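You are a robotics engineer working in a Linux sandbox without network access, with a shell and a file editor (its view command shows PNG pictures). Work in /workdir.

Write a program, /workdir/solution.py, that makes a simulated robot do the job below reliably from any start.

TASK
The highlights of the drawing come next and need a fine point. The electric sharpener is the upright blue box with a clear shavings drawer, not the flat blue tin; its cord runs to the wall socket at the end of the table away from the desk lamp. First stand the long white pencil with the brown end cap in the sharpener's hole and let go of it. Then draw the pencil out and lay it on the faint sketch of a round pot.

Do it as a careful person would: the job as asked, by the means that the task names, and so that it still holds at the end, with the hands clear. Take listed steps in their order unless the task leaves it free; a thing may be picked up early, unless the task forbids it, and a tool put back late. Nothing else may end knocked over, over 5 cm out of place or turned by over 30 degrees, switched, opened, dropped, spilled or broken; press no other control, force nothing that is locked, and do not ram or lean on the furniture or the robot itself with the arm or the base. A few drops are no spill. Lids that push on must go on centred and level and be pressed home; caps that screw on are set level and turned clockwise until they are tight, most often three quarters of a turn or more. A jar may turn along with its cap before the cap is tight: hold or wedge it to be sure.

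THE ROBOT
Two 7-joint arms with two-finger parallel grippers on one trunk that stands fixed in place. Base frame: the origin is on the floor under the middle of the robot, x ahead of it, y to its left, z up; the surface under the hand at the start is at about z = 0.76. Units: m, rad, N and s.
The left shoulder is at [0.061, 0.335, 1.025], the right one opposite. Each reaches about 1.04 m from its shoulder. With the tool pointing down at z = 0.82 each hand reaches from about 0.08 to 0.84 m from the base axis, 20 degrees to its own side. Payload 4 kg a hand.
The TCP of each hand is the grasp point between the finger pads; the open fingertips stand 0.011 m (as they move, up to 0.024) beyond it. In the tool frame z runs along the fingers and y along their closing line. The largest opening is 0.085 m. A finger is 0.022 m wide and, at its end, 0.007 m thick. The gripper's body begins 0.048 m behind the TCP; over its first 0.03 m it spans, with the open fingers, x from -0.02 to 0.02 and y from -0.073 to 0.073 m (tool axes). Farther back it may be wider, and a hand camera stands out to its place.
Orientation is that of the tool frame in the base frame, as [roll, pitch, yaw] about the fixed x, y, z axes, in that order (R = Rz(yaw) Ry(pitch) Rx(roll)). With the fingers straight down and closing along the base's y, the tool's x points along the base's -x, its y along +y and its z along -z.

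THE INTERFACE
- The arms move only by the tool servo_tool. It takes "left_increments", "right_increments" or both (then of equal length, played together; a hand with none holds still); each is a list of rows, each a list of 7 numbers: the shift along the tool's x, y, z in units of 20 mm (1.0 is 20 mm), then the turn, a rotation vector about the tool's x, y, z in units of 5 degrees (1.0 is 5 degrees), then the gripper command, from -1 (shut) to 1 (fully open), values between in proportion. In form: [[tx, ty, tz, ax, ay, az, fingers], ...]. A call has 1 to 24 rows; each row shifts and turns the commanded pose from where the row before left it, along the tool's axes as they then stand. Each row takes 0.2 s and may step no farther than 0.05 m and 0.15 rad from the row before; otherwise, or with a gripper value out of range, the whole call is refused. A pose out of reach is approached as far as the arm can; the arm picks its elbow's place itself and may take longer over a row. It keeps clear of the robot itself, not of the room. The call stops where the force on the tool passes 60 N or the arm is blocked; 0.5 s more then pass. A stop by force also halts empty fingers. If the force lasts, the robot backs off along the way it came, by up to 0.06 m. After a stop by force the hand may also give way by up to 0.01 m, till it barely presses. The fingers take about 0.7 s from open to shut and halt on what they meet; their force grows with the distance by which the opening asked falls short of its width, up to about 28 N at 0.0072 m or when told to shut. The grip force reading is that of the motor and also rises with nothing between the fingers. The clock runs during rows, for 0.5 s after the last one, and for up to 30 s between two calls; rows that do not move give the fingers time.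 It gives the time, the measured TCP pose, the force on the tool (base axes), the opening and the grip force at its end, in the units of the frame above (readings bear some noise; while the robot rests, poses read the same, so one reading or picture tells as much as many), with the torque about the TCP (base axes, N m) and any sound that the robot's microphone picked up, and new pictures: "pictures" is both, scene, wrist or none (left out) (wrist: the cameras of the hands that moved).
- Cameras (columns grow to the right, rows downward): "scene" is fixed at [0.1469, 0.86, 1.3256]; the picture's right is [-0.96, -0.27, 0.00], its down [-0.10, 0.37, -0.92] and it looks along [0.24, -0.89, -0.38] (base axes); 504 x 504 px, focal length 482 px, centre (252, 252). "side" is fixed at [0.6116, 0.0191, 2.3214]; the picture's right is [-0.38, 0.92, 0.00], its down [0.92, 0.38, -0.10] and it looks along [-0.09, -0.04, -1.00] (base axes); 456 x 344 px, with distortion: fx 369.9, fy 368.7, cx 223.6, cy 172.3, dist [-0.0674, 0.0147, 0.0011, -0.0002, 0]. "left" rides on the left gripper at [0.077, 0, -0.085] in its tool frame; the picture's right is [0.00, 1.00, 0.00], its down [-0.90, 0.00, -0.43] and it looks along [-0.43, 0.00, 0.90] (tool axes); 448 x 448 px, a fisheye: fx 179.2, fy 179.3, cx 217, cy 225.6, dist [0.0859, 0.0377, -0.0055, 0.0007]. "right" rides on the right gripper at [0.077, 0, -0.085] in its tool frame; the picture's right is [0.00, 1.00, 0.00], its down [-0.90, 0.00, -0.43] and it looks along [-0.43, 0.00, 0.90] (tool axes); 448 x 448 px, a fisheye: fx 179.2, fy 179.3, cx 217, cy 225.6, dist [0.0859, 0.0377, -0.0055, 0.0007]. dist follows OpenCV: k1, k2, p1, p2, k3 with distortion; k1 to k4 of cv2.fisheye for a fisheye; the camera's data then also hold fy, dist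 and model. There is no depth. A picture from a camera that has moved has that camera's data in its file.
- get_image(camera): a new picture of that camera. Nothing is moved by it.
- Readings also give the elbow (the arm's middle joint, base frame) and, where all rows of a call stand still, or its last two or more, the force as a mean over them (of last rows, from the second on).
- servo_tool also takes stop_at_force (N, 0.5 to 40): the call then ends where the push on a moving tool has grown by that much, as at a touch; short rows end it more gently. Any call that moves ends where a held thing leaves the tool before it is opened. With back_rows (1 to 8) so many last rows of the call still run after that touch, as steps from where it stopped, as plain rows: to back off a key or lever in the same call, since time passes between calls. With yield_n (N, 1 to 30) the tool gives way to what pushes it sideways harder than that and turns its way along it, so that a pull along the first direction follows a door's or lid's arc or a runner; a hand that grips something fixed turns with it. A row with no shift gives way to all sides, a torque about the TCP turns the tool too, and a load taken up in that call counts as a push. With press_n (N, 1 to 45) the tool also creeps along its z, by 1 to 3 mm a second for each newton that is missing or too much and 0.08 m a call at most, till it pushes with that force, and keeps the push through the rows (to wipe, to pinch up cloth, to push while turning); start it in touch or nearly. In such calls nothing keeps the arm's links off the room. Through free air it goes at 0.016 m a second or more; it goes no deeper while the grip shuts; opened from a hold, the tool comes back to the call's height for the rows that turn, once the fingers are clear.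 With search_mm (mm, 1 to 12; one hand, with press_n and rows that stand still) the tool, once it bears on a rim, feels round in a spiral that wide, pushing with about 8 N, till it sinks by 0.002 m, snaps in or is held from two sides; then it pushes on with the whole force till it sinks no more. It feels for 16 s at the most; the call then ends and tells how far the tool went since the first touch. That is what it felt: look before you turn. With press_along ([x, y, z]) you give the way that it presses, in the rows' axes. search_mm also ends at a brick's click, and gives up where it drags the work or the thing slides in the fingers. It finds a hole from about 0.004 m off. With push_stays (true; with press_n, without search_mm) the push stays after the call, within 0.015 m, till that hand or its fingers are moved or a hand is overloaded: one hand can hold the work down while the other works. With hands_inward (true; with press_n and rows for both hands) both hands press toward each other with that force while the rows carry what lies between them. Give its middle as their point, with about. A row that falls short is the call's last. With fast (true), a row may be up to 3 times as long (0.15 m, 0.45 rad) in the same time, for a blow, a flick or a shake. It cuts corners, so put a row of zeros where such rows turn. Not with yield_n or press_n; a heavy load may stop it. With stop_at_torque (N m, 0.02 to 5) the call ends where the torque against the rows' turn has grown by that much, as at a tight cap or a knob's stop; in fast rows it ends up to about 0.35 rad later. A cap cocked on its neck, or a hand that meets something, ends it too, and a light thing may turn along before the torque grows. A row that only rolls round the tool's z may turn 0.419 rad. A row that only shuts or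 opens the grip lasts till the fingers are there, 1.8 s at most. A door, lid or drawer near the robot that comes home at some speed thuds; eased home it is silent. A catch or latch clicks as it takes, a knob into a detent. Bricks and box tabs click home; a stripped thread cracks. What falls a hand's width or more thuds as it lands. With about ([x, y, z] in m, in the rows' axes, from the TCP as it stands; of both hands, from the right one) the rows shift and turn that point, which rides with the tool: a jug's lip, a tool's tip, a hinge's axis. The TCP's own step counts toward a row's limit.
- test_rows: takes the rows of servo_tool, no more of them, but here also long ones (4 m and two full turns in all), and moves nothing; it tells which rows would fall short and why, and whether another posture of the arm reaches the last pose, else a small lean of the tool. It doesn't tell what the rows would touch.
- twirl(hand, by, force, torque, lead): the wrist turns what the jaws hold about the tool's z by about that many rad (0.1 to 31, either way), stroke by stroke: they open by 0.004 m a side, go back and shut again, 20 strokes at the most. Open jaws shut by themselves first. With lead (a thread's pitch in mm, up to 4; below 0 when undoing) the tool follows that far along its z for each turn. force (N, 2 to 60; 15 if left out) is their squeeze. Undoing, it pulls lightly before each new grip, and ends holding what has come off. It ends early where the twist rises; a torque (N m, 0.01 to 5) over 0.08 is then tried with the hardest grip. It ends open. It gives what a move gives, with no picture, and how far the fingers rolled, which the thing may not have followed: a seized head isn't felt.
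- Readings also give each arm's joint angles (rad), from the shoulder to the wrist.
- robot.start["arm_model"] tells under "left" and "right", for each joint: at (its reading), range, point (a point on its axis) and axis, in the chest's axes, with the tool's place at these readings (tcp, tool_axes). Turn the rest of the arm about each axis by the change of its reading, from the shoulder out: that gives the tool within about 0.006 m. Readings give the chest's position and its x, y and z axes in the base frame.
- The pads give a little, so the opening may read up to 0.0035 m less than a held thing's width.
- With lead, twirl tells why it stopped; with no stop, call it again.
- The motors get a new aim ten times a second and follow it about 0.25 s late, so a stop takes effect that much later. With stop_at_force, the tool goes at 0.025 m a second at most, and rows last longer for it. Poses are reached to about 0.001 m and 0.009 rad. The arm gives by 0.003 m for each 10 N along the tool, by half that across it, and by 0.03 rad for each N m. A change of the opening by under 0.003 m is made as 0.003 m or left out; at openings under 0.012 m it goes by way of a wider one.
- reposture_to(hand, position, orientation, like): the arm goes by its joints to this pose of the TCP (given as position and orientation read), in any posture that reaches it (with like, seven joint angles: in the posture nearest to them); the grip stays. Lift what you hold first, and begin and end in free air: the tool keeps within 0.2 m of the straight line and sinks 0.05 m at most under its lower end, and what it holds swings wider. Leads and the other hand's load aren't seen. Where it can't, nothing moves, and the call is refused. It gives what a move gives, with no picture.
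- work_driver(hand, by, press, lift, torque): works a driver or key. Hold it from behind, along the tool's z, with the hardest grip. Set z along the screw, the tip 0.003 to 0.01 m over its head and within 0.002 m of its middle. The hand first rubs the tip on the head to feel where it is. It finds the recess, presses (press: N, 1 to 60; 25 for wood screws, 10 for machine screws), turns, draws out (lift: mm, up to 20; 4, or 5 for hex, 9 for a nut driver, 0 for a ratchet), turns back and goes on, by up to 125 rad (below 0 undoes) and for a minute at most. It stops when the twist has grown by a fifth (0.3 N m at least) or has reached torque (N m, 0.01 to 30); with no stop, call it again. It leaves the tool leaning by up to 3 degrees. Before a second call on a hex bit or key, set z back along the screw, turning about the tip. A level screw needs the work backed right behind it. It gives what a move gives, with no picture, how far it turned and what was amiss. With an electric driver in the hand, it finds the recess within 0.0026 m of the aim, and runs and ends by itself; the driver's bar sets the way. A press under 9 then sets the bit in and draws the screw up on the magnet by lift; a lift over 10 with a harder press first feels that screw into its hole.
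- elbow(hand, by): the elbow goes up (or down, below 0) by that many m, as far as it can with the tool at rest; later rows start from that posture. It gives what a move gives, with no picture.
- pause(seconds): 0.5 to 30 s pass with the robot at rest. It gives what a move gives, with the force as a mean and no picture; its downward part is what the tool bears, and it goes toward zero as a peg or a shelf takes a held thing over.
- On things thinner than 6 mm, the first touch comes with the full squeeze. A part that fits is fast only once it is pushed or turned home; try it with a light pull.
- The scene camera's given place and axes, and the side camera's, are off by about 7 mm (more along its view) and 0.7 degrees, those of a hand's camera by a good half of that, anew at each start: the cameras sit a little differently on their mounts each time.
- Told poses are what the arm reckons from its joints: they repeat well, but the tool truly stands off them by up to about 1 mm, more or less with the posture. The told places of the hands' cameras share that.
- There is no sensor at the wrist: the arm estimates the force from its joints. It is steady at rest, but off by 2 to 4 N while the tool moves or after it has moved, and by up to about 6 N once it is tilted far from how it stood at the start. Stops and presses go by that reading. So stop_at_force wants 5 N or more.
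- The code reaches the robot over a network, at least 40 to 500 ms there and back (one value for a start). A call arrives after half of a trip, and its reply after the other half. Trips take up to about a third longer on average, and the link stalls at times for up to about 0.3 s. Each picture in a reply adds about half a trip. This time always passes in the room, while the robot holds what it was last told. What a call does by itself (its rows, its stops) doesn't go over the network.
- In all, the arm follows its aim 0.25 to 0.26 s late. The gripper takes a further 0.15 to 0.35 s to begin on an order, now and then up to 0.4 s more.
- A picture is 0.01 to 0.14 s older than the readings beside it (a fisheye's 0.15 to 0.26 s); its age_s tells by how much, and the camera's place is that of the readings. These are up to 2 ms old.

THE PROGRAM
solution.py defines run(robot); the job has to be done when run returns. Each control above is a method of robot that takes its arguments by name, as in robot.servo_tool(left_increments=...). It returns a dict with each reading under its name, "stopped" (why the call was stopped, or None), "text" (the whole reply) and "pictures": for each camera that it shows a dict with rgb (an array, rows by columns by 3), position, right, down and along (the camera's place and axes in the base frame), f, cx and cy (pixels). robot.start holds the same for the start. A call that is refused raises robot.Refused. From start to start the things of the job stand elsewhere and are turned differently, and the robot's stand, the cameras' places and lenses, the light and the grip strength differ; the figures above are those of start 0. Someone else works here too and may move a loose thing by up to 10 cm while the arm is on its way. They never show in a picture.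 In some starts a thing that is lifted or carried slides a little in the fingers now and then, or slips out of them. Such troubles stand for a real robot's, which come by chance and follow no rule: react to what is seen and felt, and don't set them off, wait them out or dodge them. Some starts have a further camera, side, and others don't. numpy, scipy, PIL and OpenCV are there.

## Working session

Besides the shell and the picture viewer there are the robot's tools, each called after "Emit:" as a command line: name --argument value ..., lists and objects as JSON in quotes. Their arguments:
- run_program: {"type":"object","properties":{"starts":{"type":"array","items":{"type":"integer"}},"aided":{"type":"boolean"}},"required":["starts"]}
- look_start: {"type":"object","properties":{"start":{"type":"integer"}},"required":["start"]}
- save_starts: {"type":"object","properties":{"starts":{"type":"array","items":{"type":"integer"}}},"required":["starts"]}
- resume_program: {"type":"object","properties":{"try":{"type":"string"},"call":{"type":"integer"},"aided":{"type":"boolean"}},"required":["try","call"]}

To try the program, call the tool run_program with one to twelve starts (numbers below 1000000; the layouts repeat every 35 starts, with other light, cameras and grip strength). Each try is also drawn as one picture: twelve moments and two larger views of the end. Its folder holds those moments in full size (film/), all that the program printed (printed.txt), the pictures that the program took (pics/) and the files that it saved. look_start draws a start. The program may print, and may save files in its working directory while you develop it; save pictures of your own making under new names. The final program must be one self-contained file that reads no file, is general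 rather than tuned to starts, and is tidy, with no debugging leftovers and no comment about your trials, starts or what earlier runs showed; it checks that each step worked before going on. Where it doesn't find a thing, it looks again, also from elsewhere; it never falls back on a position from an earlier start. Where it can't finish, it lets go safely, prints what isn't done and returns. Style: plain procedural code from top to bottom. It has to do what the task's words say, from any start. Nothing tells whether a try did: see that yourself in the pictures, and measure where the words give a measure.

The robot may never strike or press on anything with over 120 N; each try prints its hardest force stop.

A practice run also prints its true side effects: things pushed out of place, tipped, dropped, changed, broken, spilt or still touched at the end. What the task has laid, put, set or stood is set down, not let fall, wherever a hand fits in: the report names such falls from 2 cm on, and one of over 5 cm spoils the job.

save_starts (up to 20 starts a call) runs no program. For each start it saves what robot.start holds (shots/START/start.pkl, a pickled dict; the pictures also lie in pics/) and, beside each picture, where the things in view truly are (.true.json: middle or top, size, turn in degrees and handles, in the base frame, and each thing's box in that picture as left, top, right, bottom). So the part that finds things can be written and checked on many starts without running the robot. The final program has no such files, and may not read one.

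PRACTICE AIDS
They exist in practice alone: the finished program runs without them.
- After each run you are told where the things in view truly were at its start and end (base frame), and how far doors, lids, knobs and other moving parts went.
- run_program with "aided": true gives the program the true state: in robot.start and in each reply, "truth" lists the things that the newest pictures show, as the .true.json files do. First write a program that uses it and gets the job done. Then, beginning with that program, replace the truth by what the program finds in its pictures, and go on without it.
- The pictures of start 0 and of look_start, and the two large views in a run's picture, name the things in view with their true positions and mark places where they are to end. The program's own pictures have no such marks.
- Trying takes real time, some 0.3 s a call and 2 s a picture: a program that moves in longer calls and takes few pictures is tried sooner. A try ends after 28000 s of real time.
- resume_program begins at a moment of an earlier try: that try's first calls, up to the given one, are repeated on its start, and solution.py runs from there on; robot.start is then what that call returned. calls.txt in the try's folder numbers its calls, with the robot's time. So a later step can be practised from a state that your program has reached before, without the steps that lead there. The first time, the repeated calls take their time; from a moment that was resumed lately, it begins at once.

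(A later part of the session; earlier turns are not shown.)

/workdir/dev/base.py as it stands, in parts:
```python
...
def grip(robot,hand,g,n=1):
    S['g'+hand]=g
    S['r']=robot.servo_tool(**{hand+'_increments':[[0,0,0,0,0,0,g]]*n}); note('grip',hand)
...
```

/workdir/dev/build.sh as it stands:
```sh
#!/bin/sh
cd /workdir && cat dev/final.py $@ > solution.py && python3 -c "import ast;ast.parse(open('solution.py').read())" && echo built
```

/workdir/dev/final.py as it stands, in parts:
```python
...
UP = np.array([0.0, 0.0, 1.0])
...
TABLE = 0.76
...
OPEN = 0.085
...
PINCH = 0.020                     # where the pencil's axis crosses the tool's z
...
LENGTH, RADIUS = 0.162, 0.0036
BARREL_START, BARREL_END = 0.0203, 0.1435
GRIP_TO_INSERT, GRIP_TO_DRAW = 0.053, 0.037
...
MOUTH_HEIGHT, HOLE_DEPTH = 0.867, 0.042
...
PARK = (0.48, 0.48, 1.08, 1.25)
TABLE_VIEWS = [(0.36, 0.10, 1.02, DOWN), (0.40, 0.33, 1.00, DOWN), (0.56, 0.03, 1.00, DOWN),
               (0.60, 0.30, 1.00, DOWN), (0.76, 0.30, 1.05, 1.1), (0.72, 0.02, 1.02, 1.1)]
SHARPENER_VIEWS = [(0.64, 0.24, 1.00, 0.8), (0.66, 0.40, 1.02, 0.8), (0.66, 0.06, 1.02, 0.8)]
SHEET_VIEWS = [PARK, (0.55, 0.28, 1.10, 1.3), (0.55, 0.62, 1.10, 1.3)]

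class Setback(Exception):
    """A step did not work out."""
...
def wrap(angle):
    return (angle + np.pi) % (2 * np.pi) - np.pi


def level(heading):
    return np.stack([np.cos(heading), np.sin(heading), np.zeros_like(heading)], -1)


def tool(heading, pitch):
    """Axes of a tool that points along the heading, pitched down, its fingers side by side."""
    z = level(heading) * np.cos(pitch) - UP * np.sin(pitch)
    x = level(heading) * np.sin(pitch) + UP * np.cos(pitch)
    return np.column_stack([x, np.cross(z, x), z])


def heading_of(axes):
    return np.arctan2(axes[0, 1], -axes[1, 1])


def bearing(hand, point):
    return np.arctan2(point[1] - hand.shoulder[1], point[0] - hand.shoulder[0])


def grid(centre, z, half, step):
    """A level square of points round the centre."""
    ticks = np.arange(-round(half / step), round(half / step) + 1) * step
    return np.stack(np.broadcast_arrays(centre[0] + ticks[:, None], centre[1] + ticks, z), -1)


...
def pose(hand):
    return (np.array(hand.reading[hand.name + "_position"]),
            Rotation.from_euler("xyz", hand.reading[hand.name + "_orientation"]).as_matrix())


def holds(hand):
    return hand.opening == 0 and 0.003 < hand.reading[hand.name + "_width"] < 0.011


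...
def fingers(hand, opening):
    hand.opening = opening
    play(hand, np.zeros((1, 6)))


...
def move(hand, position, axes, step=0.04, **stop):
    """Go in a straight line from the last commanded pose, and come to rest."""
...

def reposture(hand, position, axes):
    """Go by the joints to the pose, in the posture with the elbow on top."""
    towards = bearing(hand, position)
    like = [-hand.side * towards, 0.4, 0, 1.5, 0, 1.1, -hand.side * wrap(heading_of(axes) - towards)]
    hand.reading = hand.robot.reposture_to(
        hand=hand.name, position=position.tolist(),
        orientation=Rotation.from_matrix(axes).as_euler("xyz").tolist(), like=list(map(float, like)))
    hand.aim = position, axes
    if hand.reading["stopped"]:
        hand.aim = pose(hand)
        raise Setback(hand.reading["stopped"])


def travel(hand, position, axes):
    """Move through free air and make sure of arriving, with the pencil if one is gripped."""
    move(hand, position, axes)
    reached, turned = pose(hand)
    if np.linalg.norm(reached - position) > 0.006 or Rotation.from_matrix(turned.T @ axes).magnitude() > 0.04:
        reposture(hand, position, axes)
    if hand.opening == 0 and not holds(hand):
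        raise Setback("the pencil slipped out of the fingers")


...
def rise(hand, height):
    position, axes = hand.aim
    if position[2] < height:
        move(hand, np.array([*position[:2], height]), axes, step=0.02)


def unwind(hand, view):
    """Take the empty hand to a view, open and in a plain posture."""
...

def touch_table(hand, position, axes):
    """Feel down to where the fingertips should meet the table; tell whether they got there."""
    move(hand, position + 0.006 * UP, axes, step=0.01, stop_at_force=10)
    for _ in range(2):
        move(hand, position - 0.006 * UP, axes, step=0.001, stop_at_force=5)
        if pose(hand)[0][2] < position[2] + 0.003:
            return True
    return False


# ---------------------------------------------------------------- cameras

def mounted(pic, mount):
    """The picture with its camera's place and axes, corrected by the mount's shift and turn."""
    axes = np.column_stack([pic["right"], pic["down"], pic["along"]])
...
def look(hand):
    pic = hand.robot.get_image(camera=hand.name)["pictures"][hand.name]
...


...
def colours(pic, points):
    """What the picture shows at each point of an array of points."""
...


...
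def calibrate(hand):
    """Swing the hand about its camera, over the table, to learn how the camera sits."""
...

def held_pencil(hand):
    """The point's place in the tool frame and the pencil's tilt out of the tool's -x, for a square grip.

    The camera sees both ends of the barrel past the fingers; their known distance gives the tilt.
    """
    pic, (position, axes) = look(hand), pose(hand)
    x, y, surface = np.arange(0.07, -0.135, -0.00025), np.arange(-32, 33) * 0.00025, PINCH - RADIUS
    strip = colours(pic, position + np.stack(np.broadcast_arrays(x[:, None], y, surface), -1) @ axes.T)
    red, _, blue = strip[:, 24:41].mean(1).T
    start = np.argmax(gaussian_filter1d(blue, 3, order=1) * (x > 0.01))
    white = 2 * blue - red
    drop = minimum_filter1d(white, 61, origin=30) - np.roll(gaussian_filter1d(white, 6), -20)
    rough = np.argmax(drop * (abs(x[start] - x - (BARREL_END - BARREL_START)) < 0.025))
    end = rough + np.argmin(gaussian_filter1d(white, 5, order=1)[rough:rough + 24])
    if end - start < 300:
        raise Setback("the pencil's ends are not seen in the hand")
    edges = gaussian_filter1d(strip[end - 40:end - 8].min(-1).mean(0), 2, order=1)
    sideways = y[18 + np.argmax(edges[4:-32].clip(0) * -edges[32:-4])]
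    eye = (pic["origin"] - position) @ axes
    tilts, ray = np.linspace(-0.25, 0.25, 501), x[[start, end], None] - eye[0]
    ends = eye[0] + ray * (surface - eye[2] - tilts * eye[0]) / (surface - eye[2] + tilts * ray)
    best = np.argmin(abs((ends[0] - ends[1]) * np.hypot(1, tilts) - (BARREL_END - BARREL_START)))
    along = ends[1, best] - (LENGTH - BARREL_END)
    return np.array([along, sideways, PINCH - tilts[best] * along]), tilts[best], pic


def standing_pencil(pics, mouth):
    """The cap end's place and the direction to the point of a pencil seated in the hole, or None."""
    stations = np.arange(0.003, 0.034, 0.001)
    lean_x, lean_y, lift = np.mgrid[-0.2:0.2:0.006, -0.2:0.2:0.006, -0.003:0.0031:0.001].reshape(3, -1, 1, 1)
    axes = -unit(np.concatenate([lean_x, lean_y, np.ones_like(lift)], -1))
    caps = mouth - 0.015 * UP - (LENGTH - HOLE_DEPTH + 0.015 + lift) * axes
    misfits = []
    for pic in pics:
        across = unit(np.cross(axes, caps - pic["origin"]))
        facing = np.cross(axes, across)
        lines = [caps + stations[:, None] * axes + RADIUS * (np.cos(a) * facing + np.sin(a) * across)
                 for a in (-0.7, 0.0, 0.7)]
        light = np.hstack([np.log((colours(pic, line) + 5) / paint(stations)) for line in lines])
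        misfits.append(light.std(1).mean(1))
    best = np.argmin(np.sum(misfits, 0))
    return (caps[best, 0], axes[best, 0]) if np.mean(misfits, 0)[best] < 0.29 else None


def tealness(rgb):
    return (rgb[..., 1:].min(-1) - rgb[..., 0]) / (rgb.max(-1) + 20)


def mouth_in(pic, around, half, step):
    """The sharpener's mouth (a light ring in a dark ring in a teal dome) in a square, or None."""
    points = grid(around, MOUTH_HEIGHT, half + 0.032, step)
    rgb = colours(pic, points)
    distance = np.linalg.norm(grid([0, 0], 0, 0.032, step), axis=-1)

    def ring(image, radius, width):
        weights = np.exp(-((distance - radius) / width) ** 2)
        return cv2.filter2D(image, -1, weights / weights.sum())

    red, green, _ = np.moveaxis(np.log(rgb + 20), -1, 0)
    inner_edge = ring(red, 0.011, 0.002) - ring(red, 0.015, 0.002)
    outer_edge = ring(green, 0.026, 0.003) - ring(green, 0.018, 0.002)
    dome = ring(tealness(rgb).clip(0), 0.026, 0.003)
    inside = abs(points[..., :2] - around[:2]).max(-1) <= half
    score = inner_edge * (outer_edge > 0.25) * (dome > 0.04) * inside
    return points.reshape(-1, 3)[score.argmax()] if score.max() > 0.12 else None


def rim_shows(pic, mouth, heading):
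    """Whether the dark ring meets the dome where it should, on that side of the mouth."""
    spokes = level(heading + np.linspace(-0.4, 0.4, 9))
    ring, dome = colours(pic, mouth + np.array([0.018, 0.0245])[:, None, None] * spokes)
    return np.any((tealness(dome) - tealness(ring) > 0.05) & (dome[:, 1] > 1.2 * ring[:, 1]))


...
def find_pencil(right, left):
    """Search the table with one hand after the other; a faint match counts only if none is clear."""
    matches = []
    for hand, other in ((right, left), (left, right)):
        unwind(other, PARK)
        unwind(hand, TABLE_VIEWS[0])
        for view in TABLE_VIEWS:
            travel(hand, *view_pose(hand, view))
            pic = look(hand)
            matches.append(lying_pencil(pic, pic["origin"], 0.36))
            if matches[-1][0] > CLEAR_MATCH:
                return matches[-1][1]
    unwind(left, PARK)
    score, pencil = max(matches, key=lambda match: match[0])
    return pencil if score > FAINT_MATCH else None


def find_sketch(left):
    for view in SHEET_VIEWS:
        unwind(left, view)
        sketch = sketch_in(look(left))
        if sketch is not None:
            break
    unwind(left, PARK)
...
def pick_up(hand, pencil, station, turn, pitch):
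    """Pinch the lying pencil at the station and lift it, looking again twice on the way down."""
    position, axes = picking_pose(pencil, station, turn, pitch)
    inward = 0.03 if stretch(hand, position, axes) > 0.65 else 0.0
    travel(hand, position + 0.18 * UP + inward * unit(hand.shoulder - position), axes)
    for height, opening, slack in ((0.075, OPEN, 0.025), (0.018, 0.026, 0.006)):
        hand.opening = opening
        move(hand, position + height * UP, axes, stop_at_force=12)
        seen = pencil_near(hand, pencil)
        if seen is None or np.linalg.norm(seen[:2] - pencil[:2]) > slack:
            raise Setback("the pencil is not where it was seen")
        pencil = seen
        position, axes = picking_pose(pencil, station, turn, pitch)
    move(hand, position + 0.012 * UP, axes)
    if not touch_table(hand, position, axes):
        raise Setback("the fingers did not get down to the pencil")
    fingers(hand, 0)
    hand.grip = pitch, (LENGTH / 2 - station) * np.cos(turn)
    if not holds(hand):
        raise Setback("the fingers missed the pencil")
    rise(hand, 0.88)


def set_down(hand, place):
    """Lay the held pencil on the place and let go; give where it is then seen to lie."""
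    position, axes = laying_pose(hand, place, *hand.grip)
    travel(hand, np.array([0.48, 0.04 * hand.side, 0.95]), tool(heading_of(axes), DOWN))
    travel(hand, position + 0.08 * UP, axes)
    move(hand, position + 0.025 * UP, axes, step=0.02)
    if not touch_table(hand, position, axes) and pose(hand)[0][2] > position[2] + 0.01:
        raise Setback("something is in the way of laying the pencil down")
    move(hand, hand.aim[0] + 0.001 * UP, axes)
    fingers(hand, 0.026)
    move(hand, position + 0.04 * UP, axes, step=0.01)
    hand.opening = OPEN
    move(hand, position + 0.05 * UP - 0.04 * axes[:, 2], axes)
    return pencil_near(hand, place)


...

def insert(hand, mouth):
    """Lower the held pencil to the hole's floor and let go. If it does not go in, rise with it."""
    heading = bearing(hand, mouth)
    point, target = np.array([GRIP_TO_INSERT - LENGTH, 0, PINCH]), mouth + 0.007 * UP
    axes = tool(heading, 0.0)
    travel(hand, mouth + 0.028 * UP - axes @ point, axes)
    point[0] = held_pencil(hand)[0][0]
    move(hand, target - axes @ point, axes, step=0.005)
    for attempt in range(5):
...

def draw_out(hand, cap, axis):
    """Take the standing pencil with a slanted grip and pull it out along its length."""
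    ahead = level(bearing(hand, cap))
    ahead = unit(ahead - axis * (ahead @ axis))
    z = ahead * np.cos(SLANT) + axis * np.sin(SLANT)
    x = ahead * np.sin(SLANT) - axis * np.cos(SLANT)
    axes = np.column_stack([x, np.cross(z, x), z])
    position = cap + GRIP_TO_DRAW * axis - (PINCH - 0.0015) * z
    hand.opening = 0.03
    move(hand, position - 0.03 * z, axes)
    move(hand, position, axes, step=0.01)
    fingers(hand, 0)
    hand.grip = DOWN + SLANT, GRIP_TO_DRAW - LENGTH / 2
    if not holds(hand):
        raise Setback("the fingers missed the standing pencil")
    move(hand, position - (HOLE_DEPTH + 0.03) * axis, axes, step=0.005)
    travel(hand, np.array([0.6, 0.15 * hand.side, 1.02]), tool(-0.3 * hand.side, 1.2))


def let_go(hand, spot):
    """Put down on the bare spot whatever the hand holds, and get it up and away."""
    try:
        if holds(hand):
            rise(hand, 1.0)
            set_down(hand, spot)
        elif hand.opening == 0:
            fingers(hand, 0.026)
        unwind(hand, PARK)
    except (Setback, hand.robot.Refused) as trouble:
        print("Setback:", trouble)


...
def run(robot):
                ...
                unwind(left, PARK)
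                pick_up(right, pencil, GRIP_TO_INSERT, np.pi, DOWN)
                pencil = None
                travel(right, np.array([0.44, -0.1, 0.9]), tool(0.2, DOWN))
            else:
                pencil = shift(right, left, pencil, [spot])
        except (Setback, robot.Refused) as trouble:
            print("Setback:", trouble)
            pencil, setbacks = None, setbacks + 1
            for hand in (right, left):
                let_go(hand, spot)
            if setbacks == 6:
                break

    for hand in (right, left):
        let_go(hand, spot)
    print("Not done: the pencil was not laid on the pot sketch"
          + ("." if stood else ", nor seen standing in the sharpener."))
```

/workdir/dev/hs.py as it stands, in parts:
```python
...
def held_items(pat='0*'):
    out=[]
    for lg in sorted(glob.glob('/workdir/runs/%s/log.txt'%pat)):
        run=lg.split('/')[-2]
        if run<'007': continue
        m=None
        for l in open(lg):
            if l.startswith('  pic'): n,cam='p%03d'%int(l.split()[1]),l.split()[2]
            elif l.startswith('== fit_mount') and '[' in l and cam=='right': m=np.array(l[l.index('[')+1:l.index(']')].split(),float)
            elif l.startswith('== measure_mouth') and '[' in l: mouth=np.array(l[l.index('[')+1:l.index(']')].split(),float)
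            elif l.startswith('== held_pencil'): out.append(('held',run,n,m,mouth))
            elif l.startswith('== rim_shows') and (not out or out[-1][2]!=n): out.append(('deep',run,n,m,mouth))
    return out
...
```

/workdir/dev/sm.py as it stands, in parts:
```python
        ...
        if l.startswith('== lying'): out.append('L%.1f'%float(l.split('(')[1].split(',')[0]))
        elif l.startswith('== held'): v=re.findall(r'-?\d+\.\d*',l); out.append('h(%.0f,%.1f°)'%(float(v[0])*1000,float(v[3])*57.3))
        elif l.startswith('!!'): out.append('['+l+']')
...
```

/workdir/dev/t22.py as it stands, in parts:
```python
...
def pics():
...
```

Emit:
resume_program --try "009_start52" --call 145 --aided true

```text
start 52: the program ran to its end; ended at 254 s after 11 calls; force stops 0; side effects: pencil white is still touched; picture: runs/010_start52/film.png
truly, at the start (base frame, m): white charcoal pencil middle [0.28, 0.001, 0.764], turned 82.0 degrees; sharpener top [0.817, -0.227, 0.825], turned -46.0 degrees; pot sketch middle [0.652, 0.249, 0.76], its own corners [[0.509, 0.361, 0.76], [0.499, 0.151, 0.76], [0.796, 0.138, 0.76], [0.805, 0.348, 0.76]], 100% lying open; sandpaper block middle [0.52, -0.17, 0.764], turned -70.0 degrees; soft charcoal pencil middle [0.567, 0.075, 0.763], turned -170.0 degrees; medium charcoal pencil middle [0.6, 0.065, 0.763], turned -168.0 degrees; medium charcoal pencil middle [0.37, 0.4, 0.763], turned -90.0 degrees; soft charcoal pencil middle [0.657, 0.102, 0.763], turned -163.0 degrees; medium charcoal pencil middle [0.65, 0.083, 0.763], turned -168.0 degrees; soft charcoal pencil middle [0.673, 0.096, 0.763], turned -168.0 degrees; medium charcoal pencil middle [0.668, 0.071, 0.763], turned 12.0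 degrees; sponge middle [0.505, -0.41, 0.776]; soft charcoal pencil middle [0.642, 0.046, 0.763], turned -170.0 degrees; paper blending stump middle [0.29, 0.4, 0.766], turned -90.0 degrees; vinyl eraser middle [0.61, -0.08, 0.766], turned 15.0 degrees; thin paper stump middle [0.63, -0.295, 0.764], turned 5.0 degrees
truly, at the end (base frame, m): white charcoal pencil middle [0.64, -0.302, 0.997], turned -179.0 degrees; sharpener top [0.817, -0.227, 0.825], turned -46.0 degrees; pot sketch middle [0.652, 0.249, 0.76], its own corners [[0.509, 0.361, 0.76], [0.499, 0.151, 0.76], [0.796, 0.138, 0.76], [0.805, 0.348, 0.76]], 100% lying open; thin paper stump middle [0.63, -0.295, 0.764], turned 5.0 degrees; pencil pot middle [0.74, -0.41, 0.81], turned -90.0 degrees; hard charcoal pencil middle [0.64, -0.335, 0.763], turned -4.0 degrees; small blending brush middle [0.64, -0.25, 0.764], turned -13.0 degrees; electric eraser middle [0.637, -0.39, 0.769], turned 0.0 degrees; electric pencil sharpener middle [0.808, -0.235, 0.812], turned -46.0 degrees; shavings tray middle [0.792, -0.25, 0.787], turned -46.0 degrees; sponge middle [0.505, -0.41, 0.776]; sandpaper block middle [0.52, -0.17, 0.764], turned -70.0 degrees; medium charcoal pencil middle [0.37, 0.4, 0.763], turned -90.0 degrees; vinyl eraser middle [0.61, -0.08, 0.766], turned 15.0 degrees; finished leaf study middle [0.615, 0.595, 0.76], its own corners [[0.461, 0.692, 0.76], [0.472, 0.482, 0.76], [0.769, 0.498, 0.762], [0.758, 0.708, 0.76]], 100% lying open; paper blending stump middle [0.29, 0.4, 0.766], turned -90.0 degrees
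truly, parts that move: compass leg turns from 0 (shut) to 45 (open) degrees: 0 at the start, 0 to 0 on the way, 0 at the end
start [ 0.628 -0.231  1.01 ] [-0.06  0.34 -0.42  1.87 -2.24 -0.42  2.11] 0.0069 240.9
(0.64, 0.24, 1.0, 0.8) refused it found no way there; nothing moved
(0.64, 0.24, 1.06, 0.8) refused it found no way there; nothing moved
(0.64, 0.24, 1.1, 0.6) refused it found no way there; nothing moved
(0.6, 0.3, 1.05, 1.0) refused it found no way there; nothing moved
(0.48, 0.48, 1.08, 1.25) refused it found no way there; nothing moved
(0.48, 0.04, 0.95, 1.5707963267948966) refused it found no way there; nothing moved
nolike ok [ 0.48 -0.04  0.95] [ 0.05  0.81 -1.11  1.39 -2.42 -1.37  1.98] 0.0069 245.2
moved [ 0.64 -0.3   1.05] [-0.66  0.37 -0.97  1.97 -1.65 -0.39  1.73] 0.0069 248.1
(0.64, 0.3, 1.05, 0.7) refused it found no way there; nothing moved
moved [ 0.64 -0.3   1.05] [-0.75  0.49 -1.13  2.15 -0.88 -0.64  1.04] 0.0069 250.1
(0.64, 0.3, 1.05, 0.5) ok [ 0.64 -0.3   1.05] [ 0.29  0.24  0.24  2.18 -0.08 -0.34  0.  ] 0.0069 254.4
```

```bash
cd /workdir/dev; python3 - <<'E'
s=open('final.py').read()
def rep(a,b,n=1):
    global s
    assert s.count(a)==n,(a,s.count(a)); s=s.replace(a,b)
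def between(a,b,new):
    global s
    i=s.index(a); j=s.index(b,i); s=s[:i]+new+s[j:]
rep("(0.55, 0.62, 1.10, 1.3)]","(0.58, 0.36, 1.00, 1.1)]")
between('def reposture','def travel','''def reposture(hand, position, axes):
    """Go by the joints to the pose: with the elbow on top if there is a way, else in any posture."""
    towards = bearing(hand, position)
    plain = [-hand.side * towards, 0.4, 0, 1.5, 0, 1.1, -hand.side * wrap(heading_of(axes) - towards)]
    goal = dict(hand=hand.name, position=position.tolist(),
                orientation=Rotation.from_matrix(axes).as_euler("xyz").tolist())
    try:
        hand.reading = hand.robot.reposture_to(**goal, like=list(map(float, plain)))
    except hand.robot.Refused:
        hand.reading = hand.robot.reposture_to(**goal)
    hand.aim = position, axes
    if hand.reading["stopped"]:
        hand.aim = pose(hand)
        raise Setback(hand.reading["stopped"])


''')
between('def touch_table','# -----','''def touch_table(hand, position, axes):
    """Feel down to where the fingertips should meet the table; tell whether they met anything."""
    move(hand, position + 0.006 * UP, axes, step=0.01, stop_at_force=10)
    for _ in range(2):
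        move(hand, position - 0.008 * UP, axes, step=0.001, stop_at_force=5)
        if not hand.reading["stopped"]:
            move(hand, position, axes)
            return False
        if pose(hand)[0][2] < position[2] + 0.003:
            break
    return True


''')
between('def held_pencil','def standing_pencil','''def held_pencil(hand):
    """For a square grip: the point's x and y in the tool frame, and the pencil's tilt out of -x.

    The camera sees both ends of the barrel past the fingers; their known distance gives the tilt.
    """
    pic, (position, axes) = look(hand), pose(hand)
    x, y, surface = np.arange(0.07, -0.135, -0.00025), np.arange(-32, 33) * 0.00025, PINCH - RADIUS
    strip = colours(pic, position + np.stack(np.broadcast_arrays(x[:, None], y, surface), -1) @ axes.T)
    red, _, blue = strip[:, 24:41].mean(1).T
    start = np.argmax(gaussian_filter1d(blue, 3, order=1) * (x > 0.01))
    white, barrel = 2 * blue - red, BARREL_END - BARREL_START
    drop = minimum_filter1d(white, 61, origin=30) - np.roll(gaussian_filter1d(white, 6), -20)
    rough = np.argmax(np.where(abs(x[start] - x - barrel) < 0.025, drop, -np.inf))
    end = rough + np.argmin(gaussian_filter1d(white, 5, order=1)[rough:rough + 24])
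    edges = gaussian_filter1d(strip[end - 40:end - 8].min(-1).mean(0), 2, order=1)
    sideways = y[18 + np.argmax(edges[4:-32].clip(0) * -edges[32:-4])]
    eye = (pic["origin"] - position) @ axes
    tilts, ray = np.linspace(-0.2, 0.2, 401), x[[start, end], None] - eye[0]
    ends = eye[0] + ray * (surface - eye[2] - tilts * eye[0]) / (surface - eye[2] + tilts * ray)
    tilt = tilts[np.argmin(abs((ends[0] - ends[1]) * np.hypot(1, tilts) - barrel))]
    return np.array([x[start] + BARREL_START - LENGTH, sideways, tilt])


''')
between('def tealness','def mouth_in','')
rep('''    dome = ring(tealness(rgb).clip(0), 0.026, 0.003)
''','''    teal = (rgb[..., 1:].min(-1) - rgb[..., 0]).clip(0) / (rgb.max(-1) + 20)
    dome = ring(teal, 0.026, 0.003)
''')
between('def rim_shows','# -----','''def ring_shows(pic, mouth, heading):
    """Whether the light ring lies inside the dark one where it should, on that side of the mouth."""
    spokes = level(heading + np.linspace(-0.7, 0.7, 9))
    light, dark = colours(pic, mouth + np.array([0.0105, 0.0165])[:, None, None] * spokes).mean(-1)
    return np.sum(light > 1.4 * dark) >= 3


def is_wood(rgb):
    return (rgb[..., 2] < 0.55 * rgb[..., 0]) & (rgb[..., 0] > 80)


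def sketch_in(pic):
    """The middle of the A4 sheet on the table whose drawing is faint, not dark or missing, or None."""
    points = grid([0.65, 0.25], TABLE, 0.65, 0.002)
    rgb = colours(pic, points)
    paper = ((rgb[..., 2] > 0.7 * rgb[..., 0]) & (rgb[..., 2] > 90)).astype(np.uint8)
    paper = cv2.morphologyEx(paper, cv2.MORPH_OPEN, np.ones((5, 5)))
    grey = cv2.GaussianBlur(rgb.mean(-1), (0, 0), 1) + 1
    ink = 1 - grey / cv2.morphologyEx(grey, cv2.MORPH_CLOSE, np.ones((21, 21)))
    sheets = []
    for outline in cv2.findContours(paper, cv2.RETR_EXTERNAL, cv2.CHAIN_APPROX_SIMPLE)[0]:
        middle, size, turn = cv2.minAreaRect(outline)
        if abs(0.002 * np.sort(size) - [0.21, 0.297]).max() > 0.03:
            continue
        boxes = [cv2.boxPoints((middle, np.add(size, margin), turn)).astype(np.int32) for margin in (-16, 4, 16)]
        inside, sheet, outside = (cv2.fillConvexPoly(np.zeros_like(paper), box, 1) > 0 for box in boxes)
        broad, fine = np.percentile(ink[inside], [96, 99])
        if is_wood(rgb[outside & ~sheet]).mean() > 0.5 and broad < 0.19 and fine > 0.042:
            sheets.append((broad, points[round(middle[1]), round(middle[0])]))
    return max(sheets, key=lambda found: found[0])[1] if sheets else None


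def bare_spot(pic):
    """The place in easy reach of both hands with the most bare wood round it."""
    points = grid([0.38, 0.0], TABLE, 0.24, 0.004)
    room = cv2.distanceTransform(is_wood(colours(pic, points)).astype(np.uint8), cv2.DIST_L2, 5)
    in_reach = (abs(points[..., :2] - [0.38, 0.0]) < [0.03, 0.08]).all(-1)
    return points[in_reach][room[in_reach].argmax()]


''')
rep('''    if not touch_table(hand, position, axes):
        raise''','''    touch_table(hand, position, axes)
    if pose(hand)[0][2] > position[2] + 0.009:
        raise''')
rep('''    if not touch_table(hand, position, axes) and pose(hand)[0][2] > position[2] + 0.01:
        raise Setback("something is in the way of laying the pencil down")
    move(hand, hand.aim[0] + 0.001 * UP, axes)
''','''    if not touch_table(hand, position, axes) or pose(hand)[0][2] > position[2] + 0.009:
        raise Setback("there is no clear table under the pencil")
    move(hand, hand.aim[0] + 0.0025 * UP, axes)
''')
between('def insert','def draw_out','''def hold_over(hand, target, point, axes):
    """Bring a point of the tool frame to the target, making up for the arm's give."""
    move(hand, target - axes @ point, axes, step=0.005)
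    for _ in range(4):
        position, turned = pose(hand)
        error = target - position - turned @ point
        if np.linalg.norm(error) < 0.001:
            break
        move(hand, hand.aim[0] + 0.7 * error, axes)


def insert(hand, mouth):
    """Lower the held pencil to the hole's floor and let go. After a miss, allow for a crooked grip."""
    heading = bearing(hand, mouth)
    axes = tool(heading, 0.0)
    travel(hand, mouth + 0.028 * UP - axes @ [GRIP_TO_INSERT - LENGTH, 0, PINCH], axes)
    for missed in (False, True):
        along, sideways, tilt = held_pencil(hand) * [1, missed, missed]
        if abs(along + LENGTH - GRIP_TO_INSERT) > 0.015:
            raise Setback("the pencil has slid too far in the fingers")
        axes = tool(heading, tilt)
        hold_over(hand, mouth + 0.007 * UP, np.array([along, sideways, PINCH - tilt * along]), axes)
        over = hand.aim[0]
        floor = over - (0.007 + HOLE_DEPTH) * UP
        move(hand, floor + 0.005 * UP, axes, step=0.002, stop_at_force=6)
        if pose(hand)[0][2] < floor[2] + 0.008:
            move(hand, floor - 0.009 * UP, axes, step=0.001, stop_at_force=5)
            if abs(pose(hand)[0][2] - floor[2]) < 0.006 and ring_shows(look(hand), mouth, heading + np.pi):
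                fingers(hand, OPEN)
                hand.reading = hand.robot.pause(seconds=2)
                return
        move(hand, over, axes, step=0.005)
    raise Setback("the pencil did not go into the hole")


''')
rep("            rise(hand, 1.0)\n","            rise(hand, 1.03)\n")
rep('''    unwind(left, PARK)
    unwind(right, TABLE_VIEWS[0])
    spot = bare_spot(look(right))
    pencil = mouth = None             # where the pencil lies; the hole in which it may stand
    stood, setbacks = False, 0

    for _ in range(24):
        try:
            calibrate(right)
            if holds(right) and not stood:
''','''    spot = None                       # bare table, for changing the grip or the hand
    pencil = None                     # where the pencil was last seen lying
    mouth = None                      # the hole, while the pencil may stand in it
    stood, setbacks = False, 0

    for _ in range(32):
        try:
            if right.mount is None:
                unwind(left, PARK)
                unwind(right, TABLE_VIEWS[0])
                spot = bare_spot(look(right))
                calibrate(right)
            elif holds(right):
''')
rep('''            pencil, setbacks = None, setbacks + 1
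''','''            pencil, setbacks = None, setbacks + 1
            mouth = None if holds(right) else mouth
''')
rep("setbacks == 6","setbacks == 8")
open('final.py','w').write(s)
s=open('dbg.py').read().replace('rim_shows','ring_shows'); open('dbg.py','w').write(s)
s=open('hs.py').read().replace("l.startswith('== rim_shows')","l.startswith(('== rim_shows','== ring_shows'))"); open('hs.py','w').write(s)
s=open('sm.py').read().replace("float(v[3])*57.3","float(v[2])*57.3"); open('sm.py','w').write(s)
E
python3 - <<'E'
import t22, final as F, numpy as np
n=0
for name,pic,c in t22.pics():
    s=F.sketch_in(pic); n+=1
    if s is None or np.linalg.norm(s-c)>0.025: print(name,s,c,end=' | ')
print(n)
E
sed -n '/^def run/,$p' final.py
```

```text
shot6 None [0.652 0.249 0.76 ] | shot9 None [0.702 0.249 0.76 ] | shot12 None [0.652 0.249 0.76 ] | shot15 None [0.652 0.299 0.76 ] | shot18 None [0.652 0.249 0.76 ] | shot19 None [0.652 0.249 0.76 ] | 63
def run(robot):
    left, right = new_hand(robot, "left"), new_hand(robot, "right")
    spot = None                       # bare table, for changing the grip or the hand
    pencil = None                     # where the pencil was last seen lying
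    mouth = None                      # the hole, while the pencil may stand in it
    stood, setbacks = False, 0

    for _ in range(32):
        try:
            if right.mount is None:
                unwind(left, PARK)
                unwind(right, TABLE_VIEWS[0])
                spot = bare_spot(look(right))
                calibrate(right)
            elif holds(right):
                mouth = find_mouth(right)
                insert(right, mouth)
            elif mouth is not None:
                standing = find_standing_pencil(right, mouth)
                if standing is None:
                    mouth = None
                    raise Setback("the pencil is not seen standing in the hole")
                stood = True
                draw_out(right, *standing)
                mouth, sketch = None, find_sketch(left)
                pencil = set_down(right, sketch if laying_pose(right, sketch, *right.grip) else spot)
            elif pencil is None:
                pencil = find_pencil(right, left)
                if pencil is None:
                    mouth = find_mouth(right)
            elif stood:
                unwind(left, PARK)
                unwind(right, PARK)
                sketch = find_sketch(left)
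                if np.linalg.norm(pencil[:2] - sketch[:2]) < 0.04:
                    print("Done: the pencil stood in the sharpener and now lies on the pot sketch.")
                    return
                pencil = shift(right, left, pencil, [sketch, spot])
            elif reaches(right, *picking_pose(pencil, GRIP_TO_INSERT, np.pi, DOWN)):
                unwind(left, PARK)
                pick_up(right, pencil, GRIP_TO_INSERT, np.pi, DOWN)
                pencil = None
                travel(right, np.array([0.44, -0.1, 0.9]), tool(0.2, DOWN))
            else:
                pencil = shift(right, left, pencil, [spot])
        except (Setback, robot.Refused) as trouble:
            print("Setback:", trouble)
            pencil, setbacks = None, setbacks + 1
            mouth = None if holds(right) else mouth
            for hand in (right, left):
                let_go(hand, spot)
            if setbacks == 8:
                break

    for hand in (right, left):
        let_go(hand, spot)
    print("Not done: the pencil was not laid on the pot sketch"
          + ("." if stood else ", nor seen standing in the sharpener."))
```

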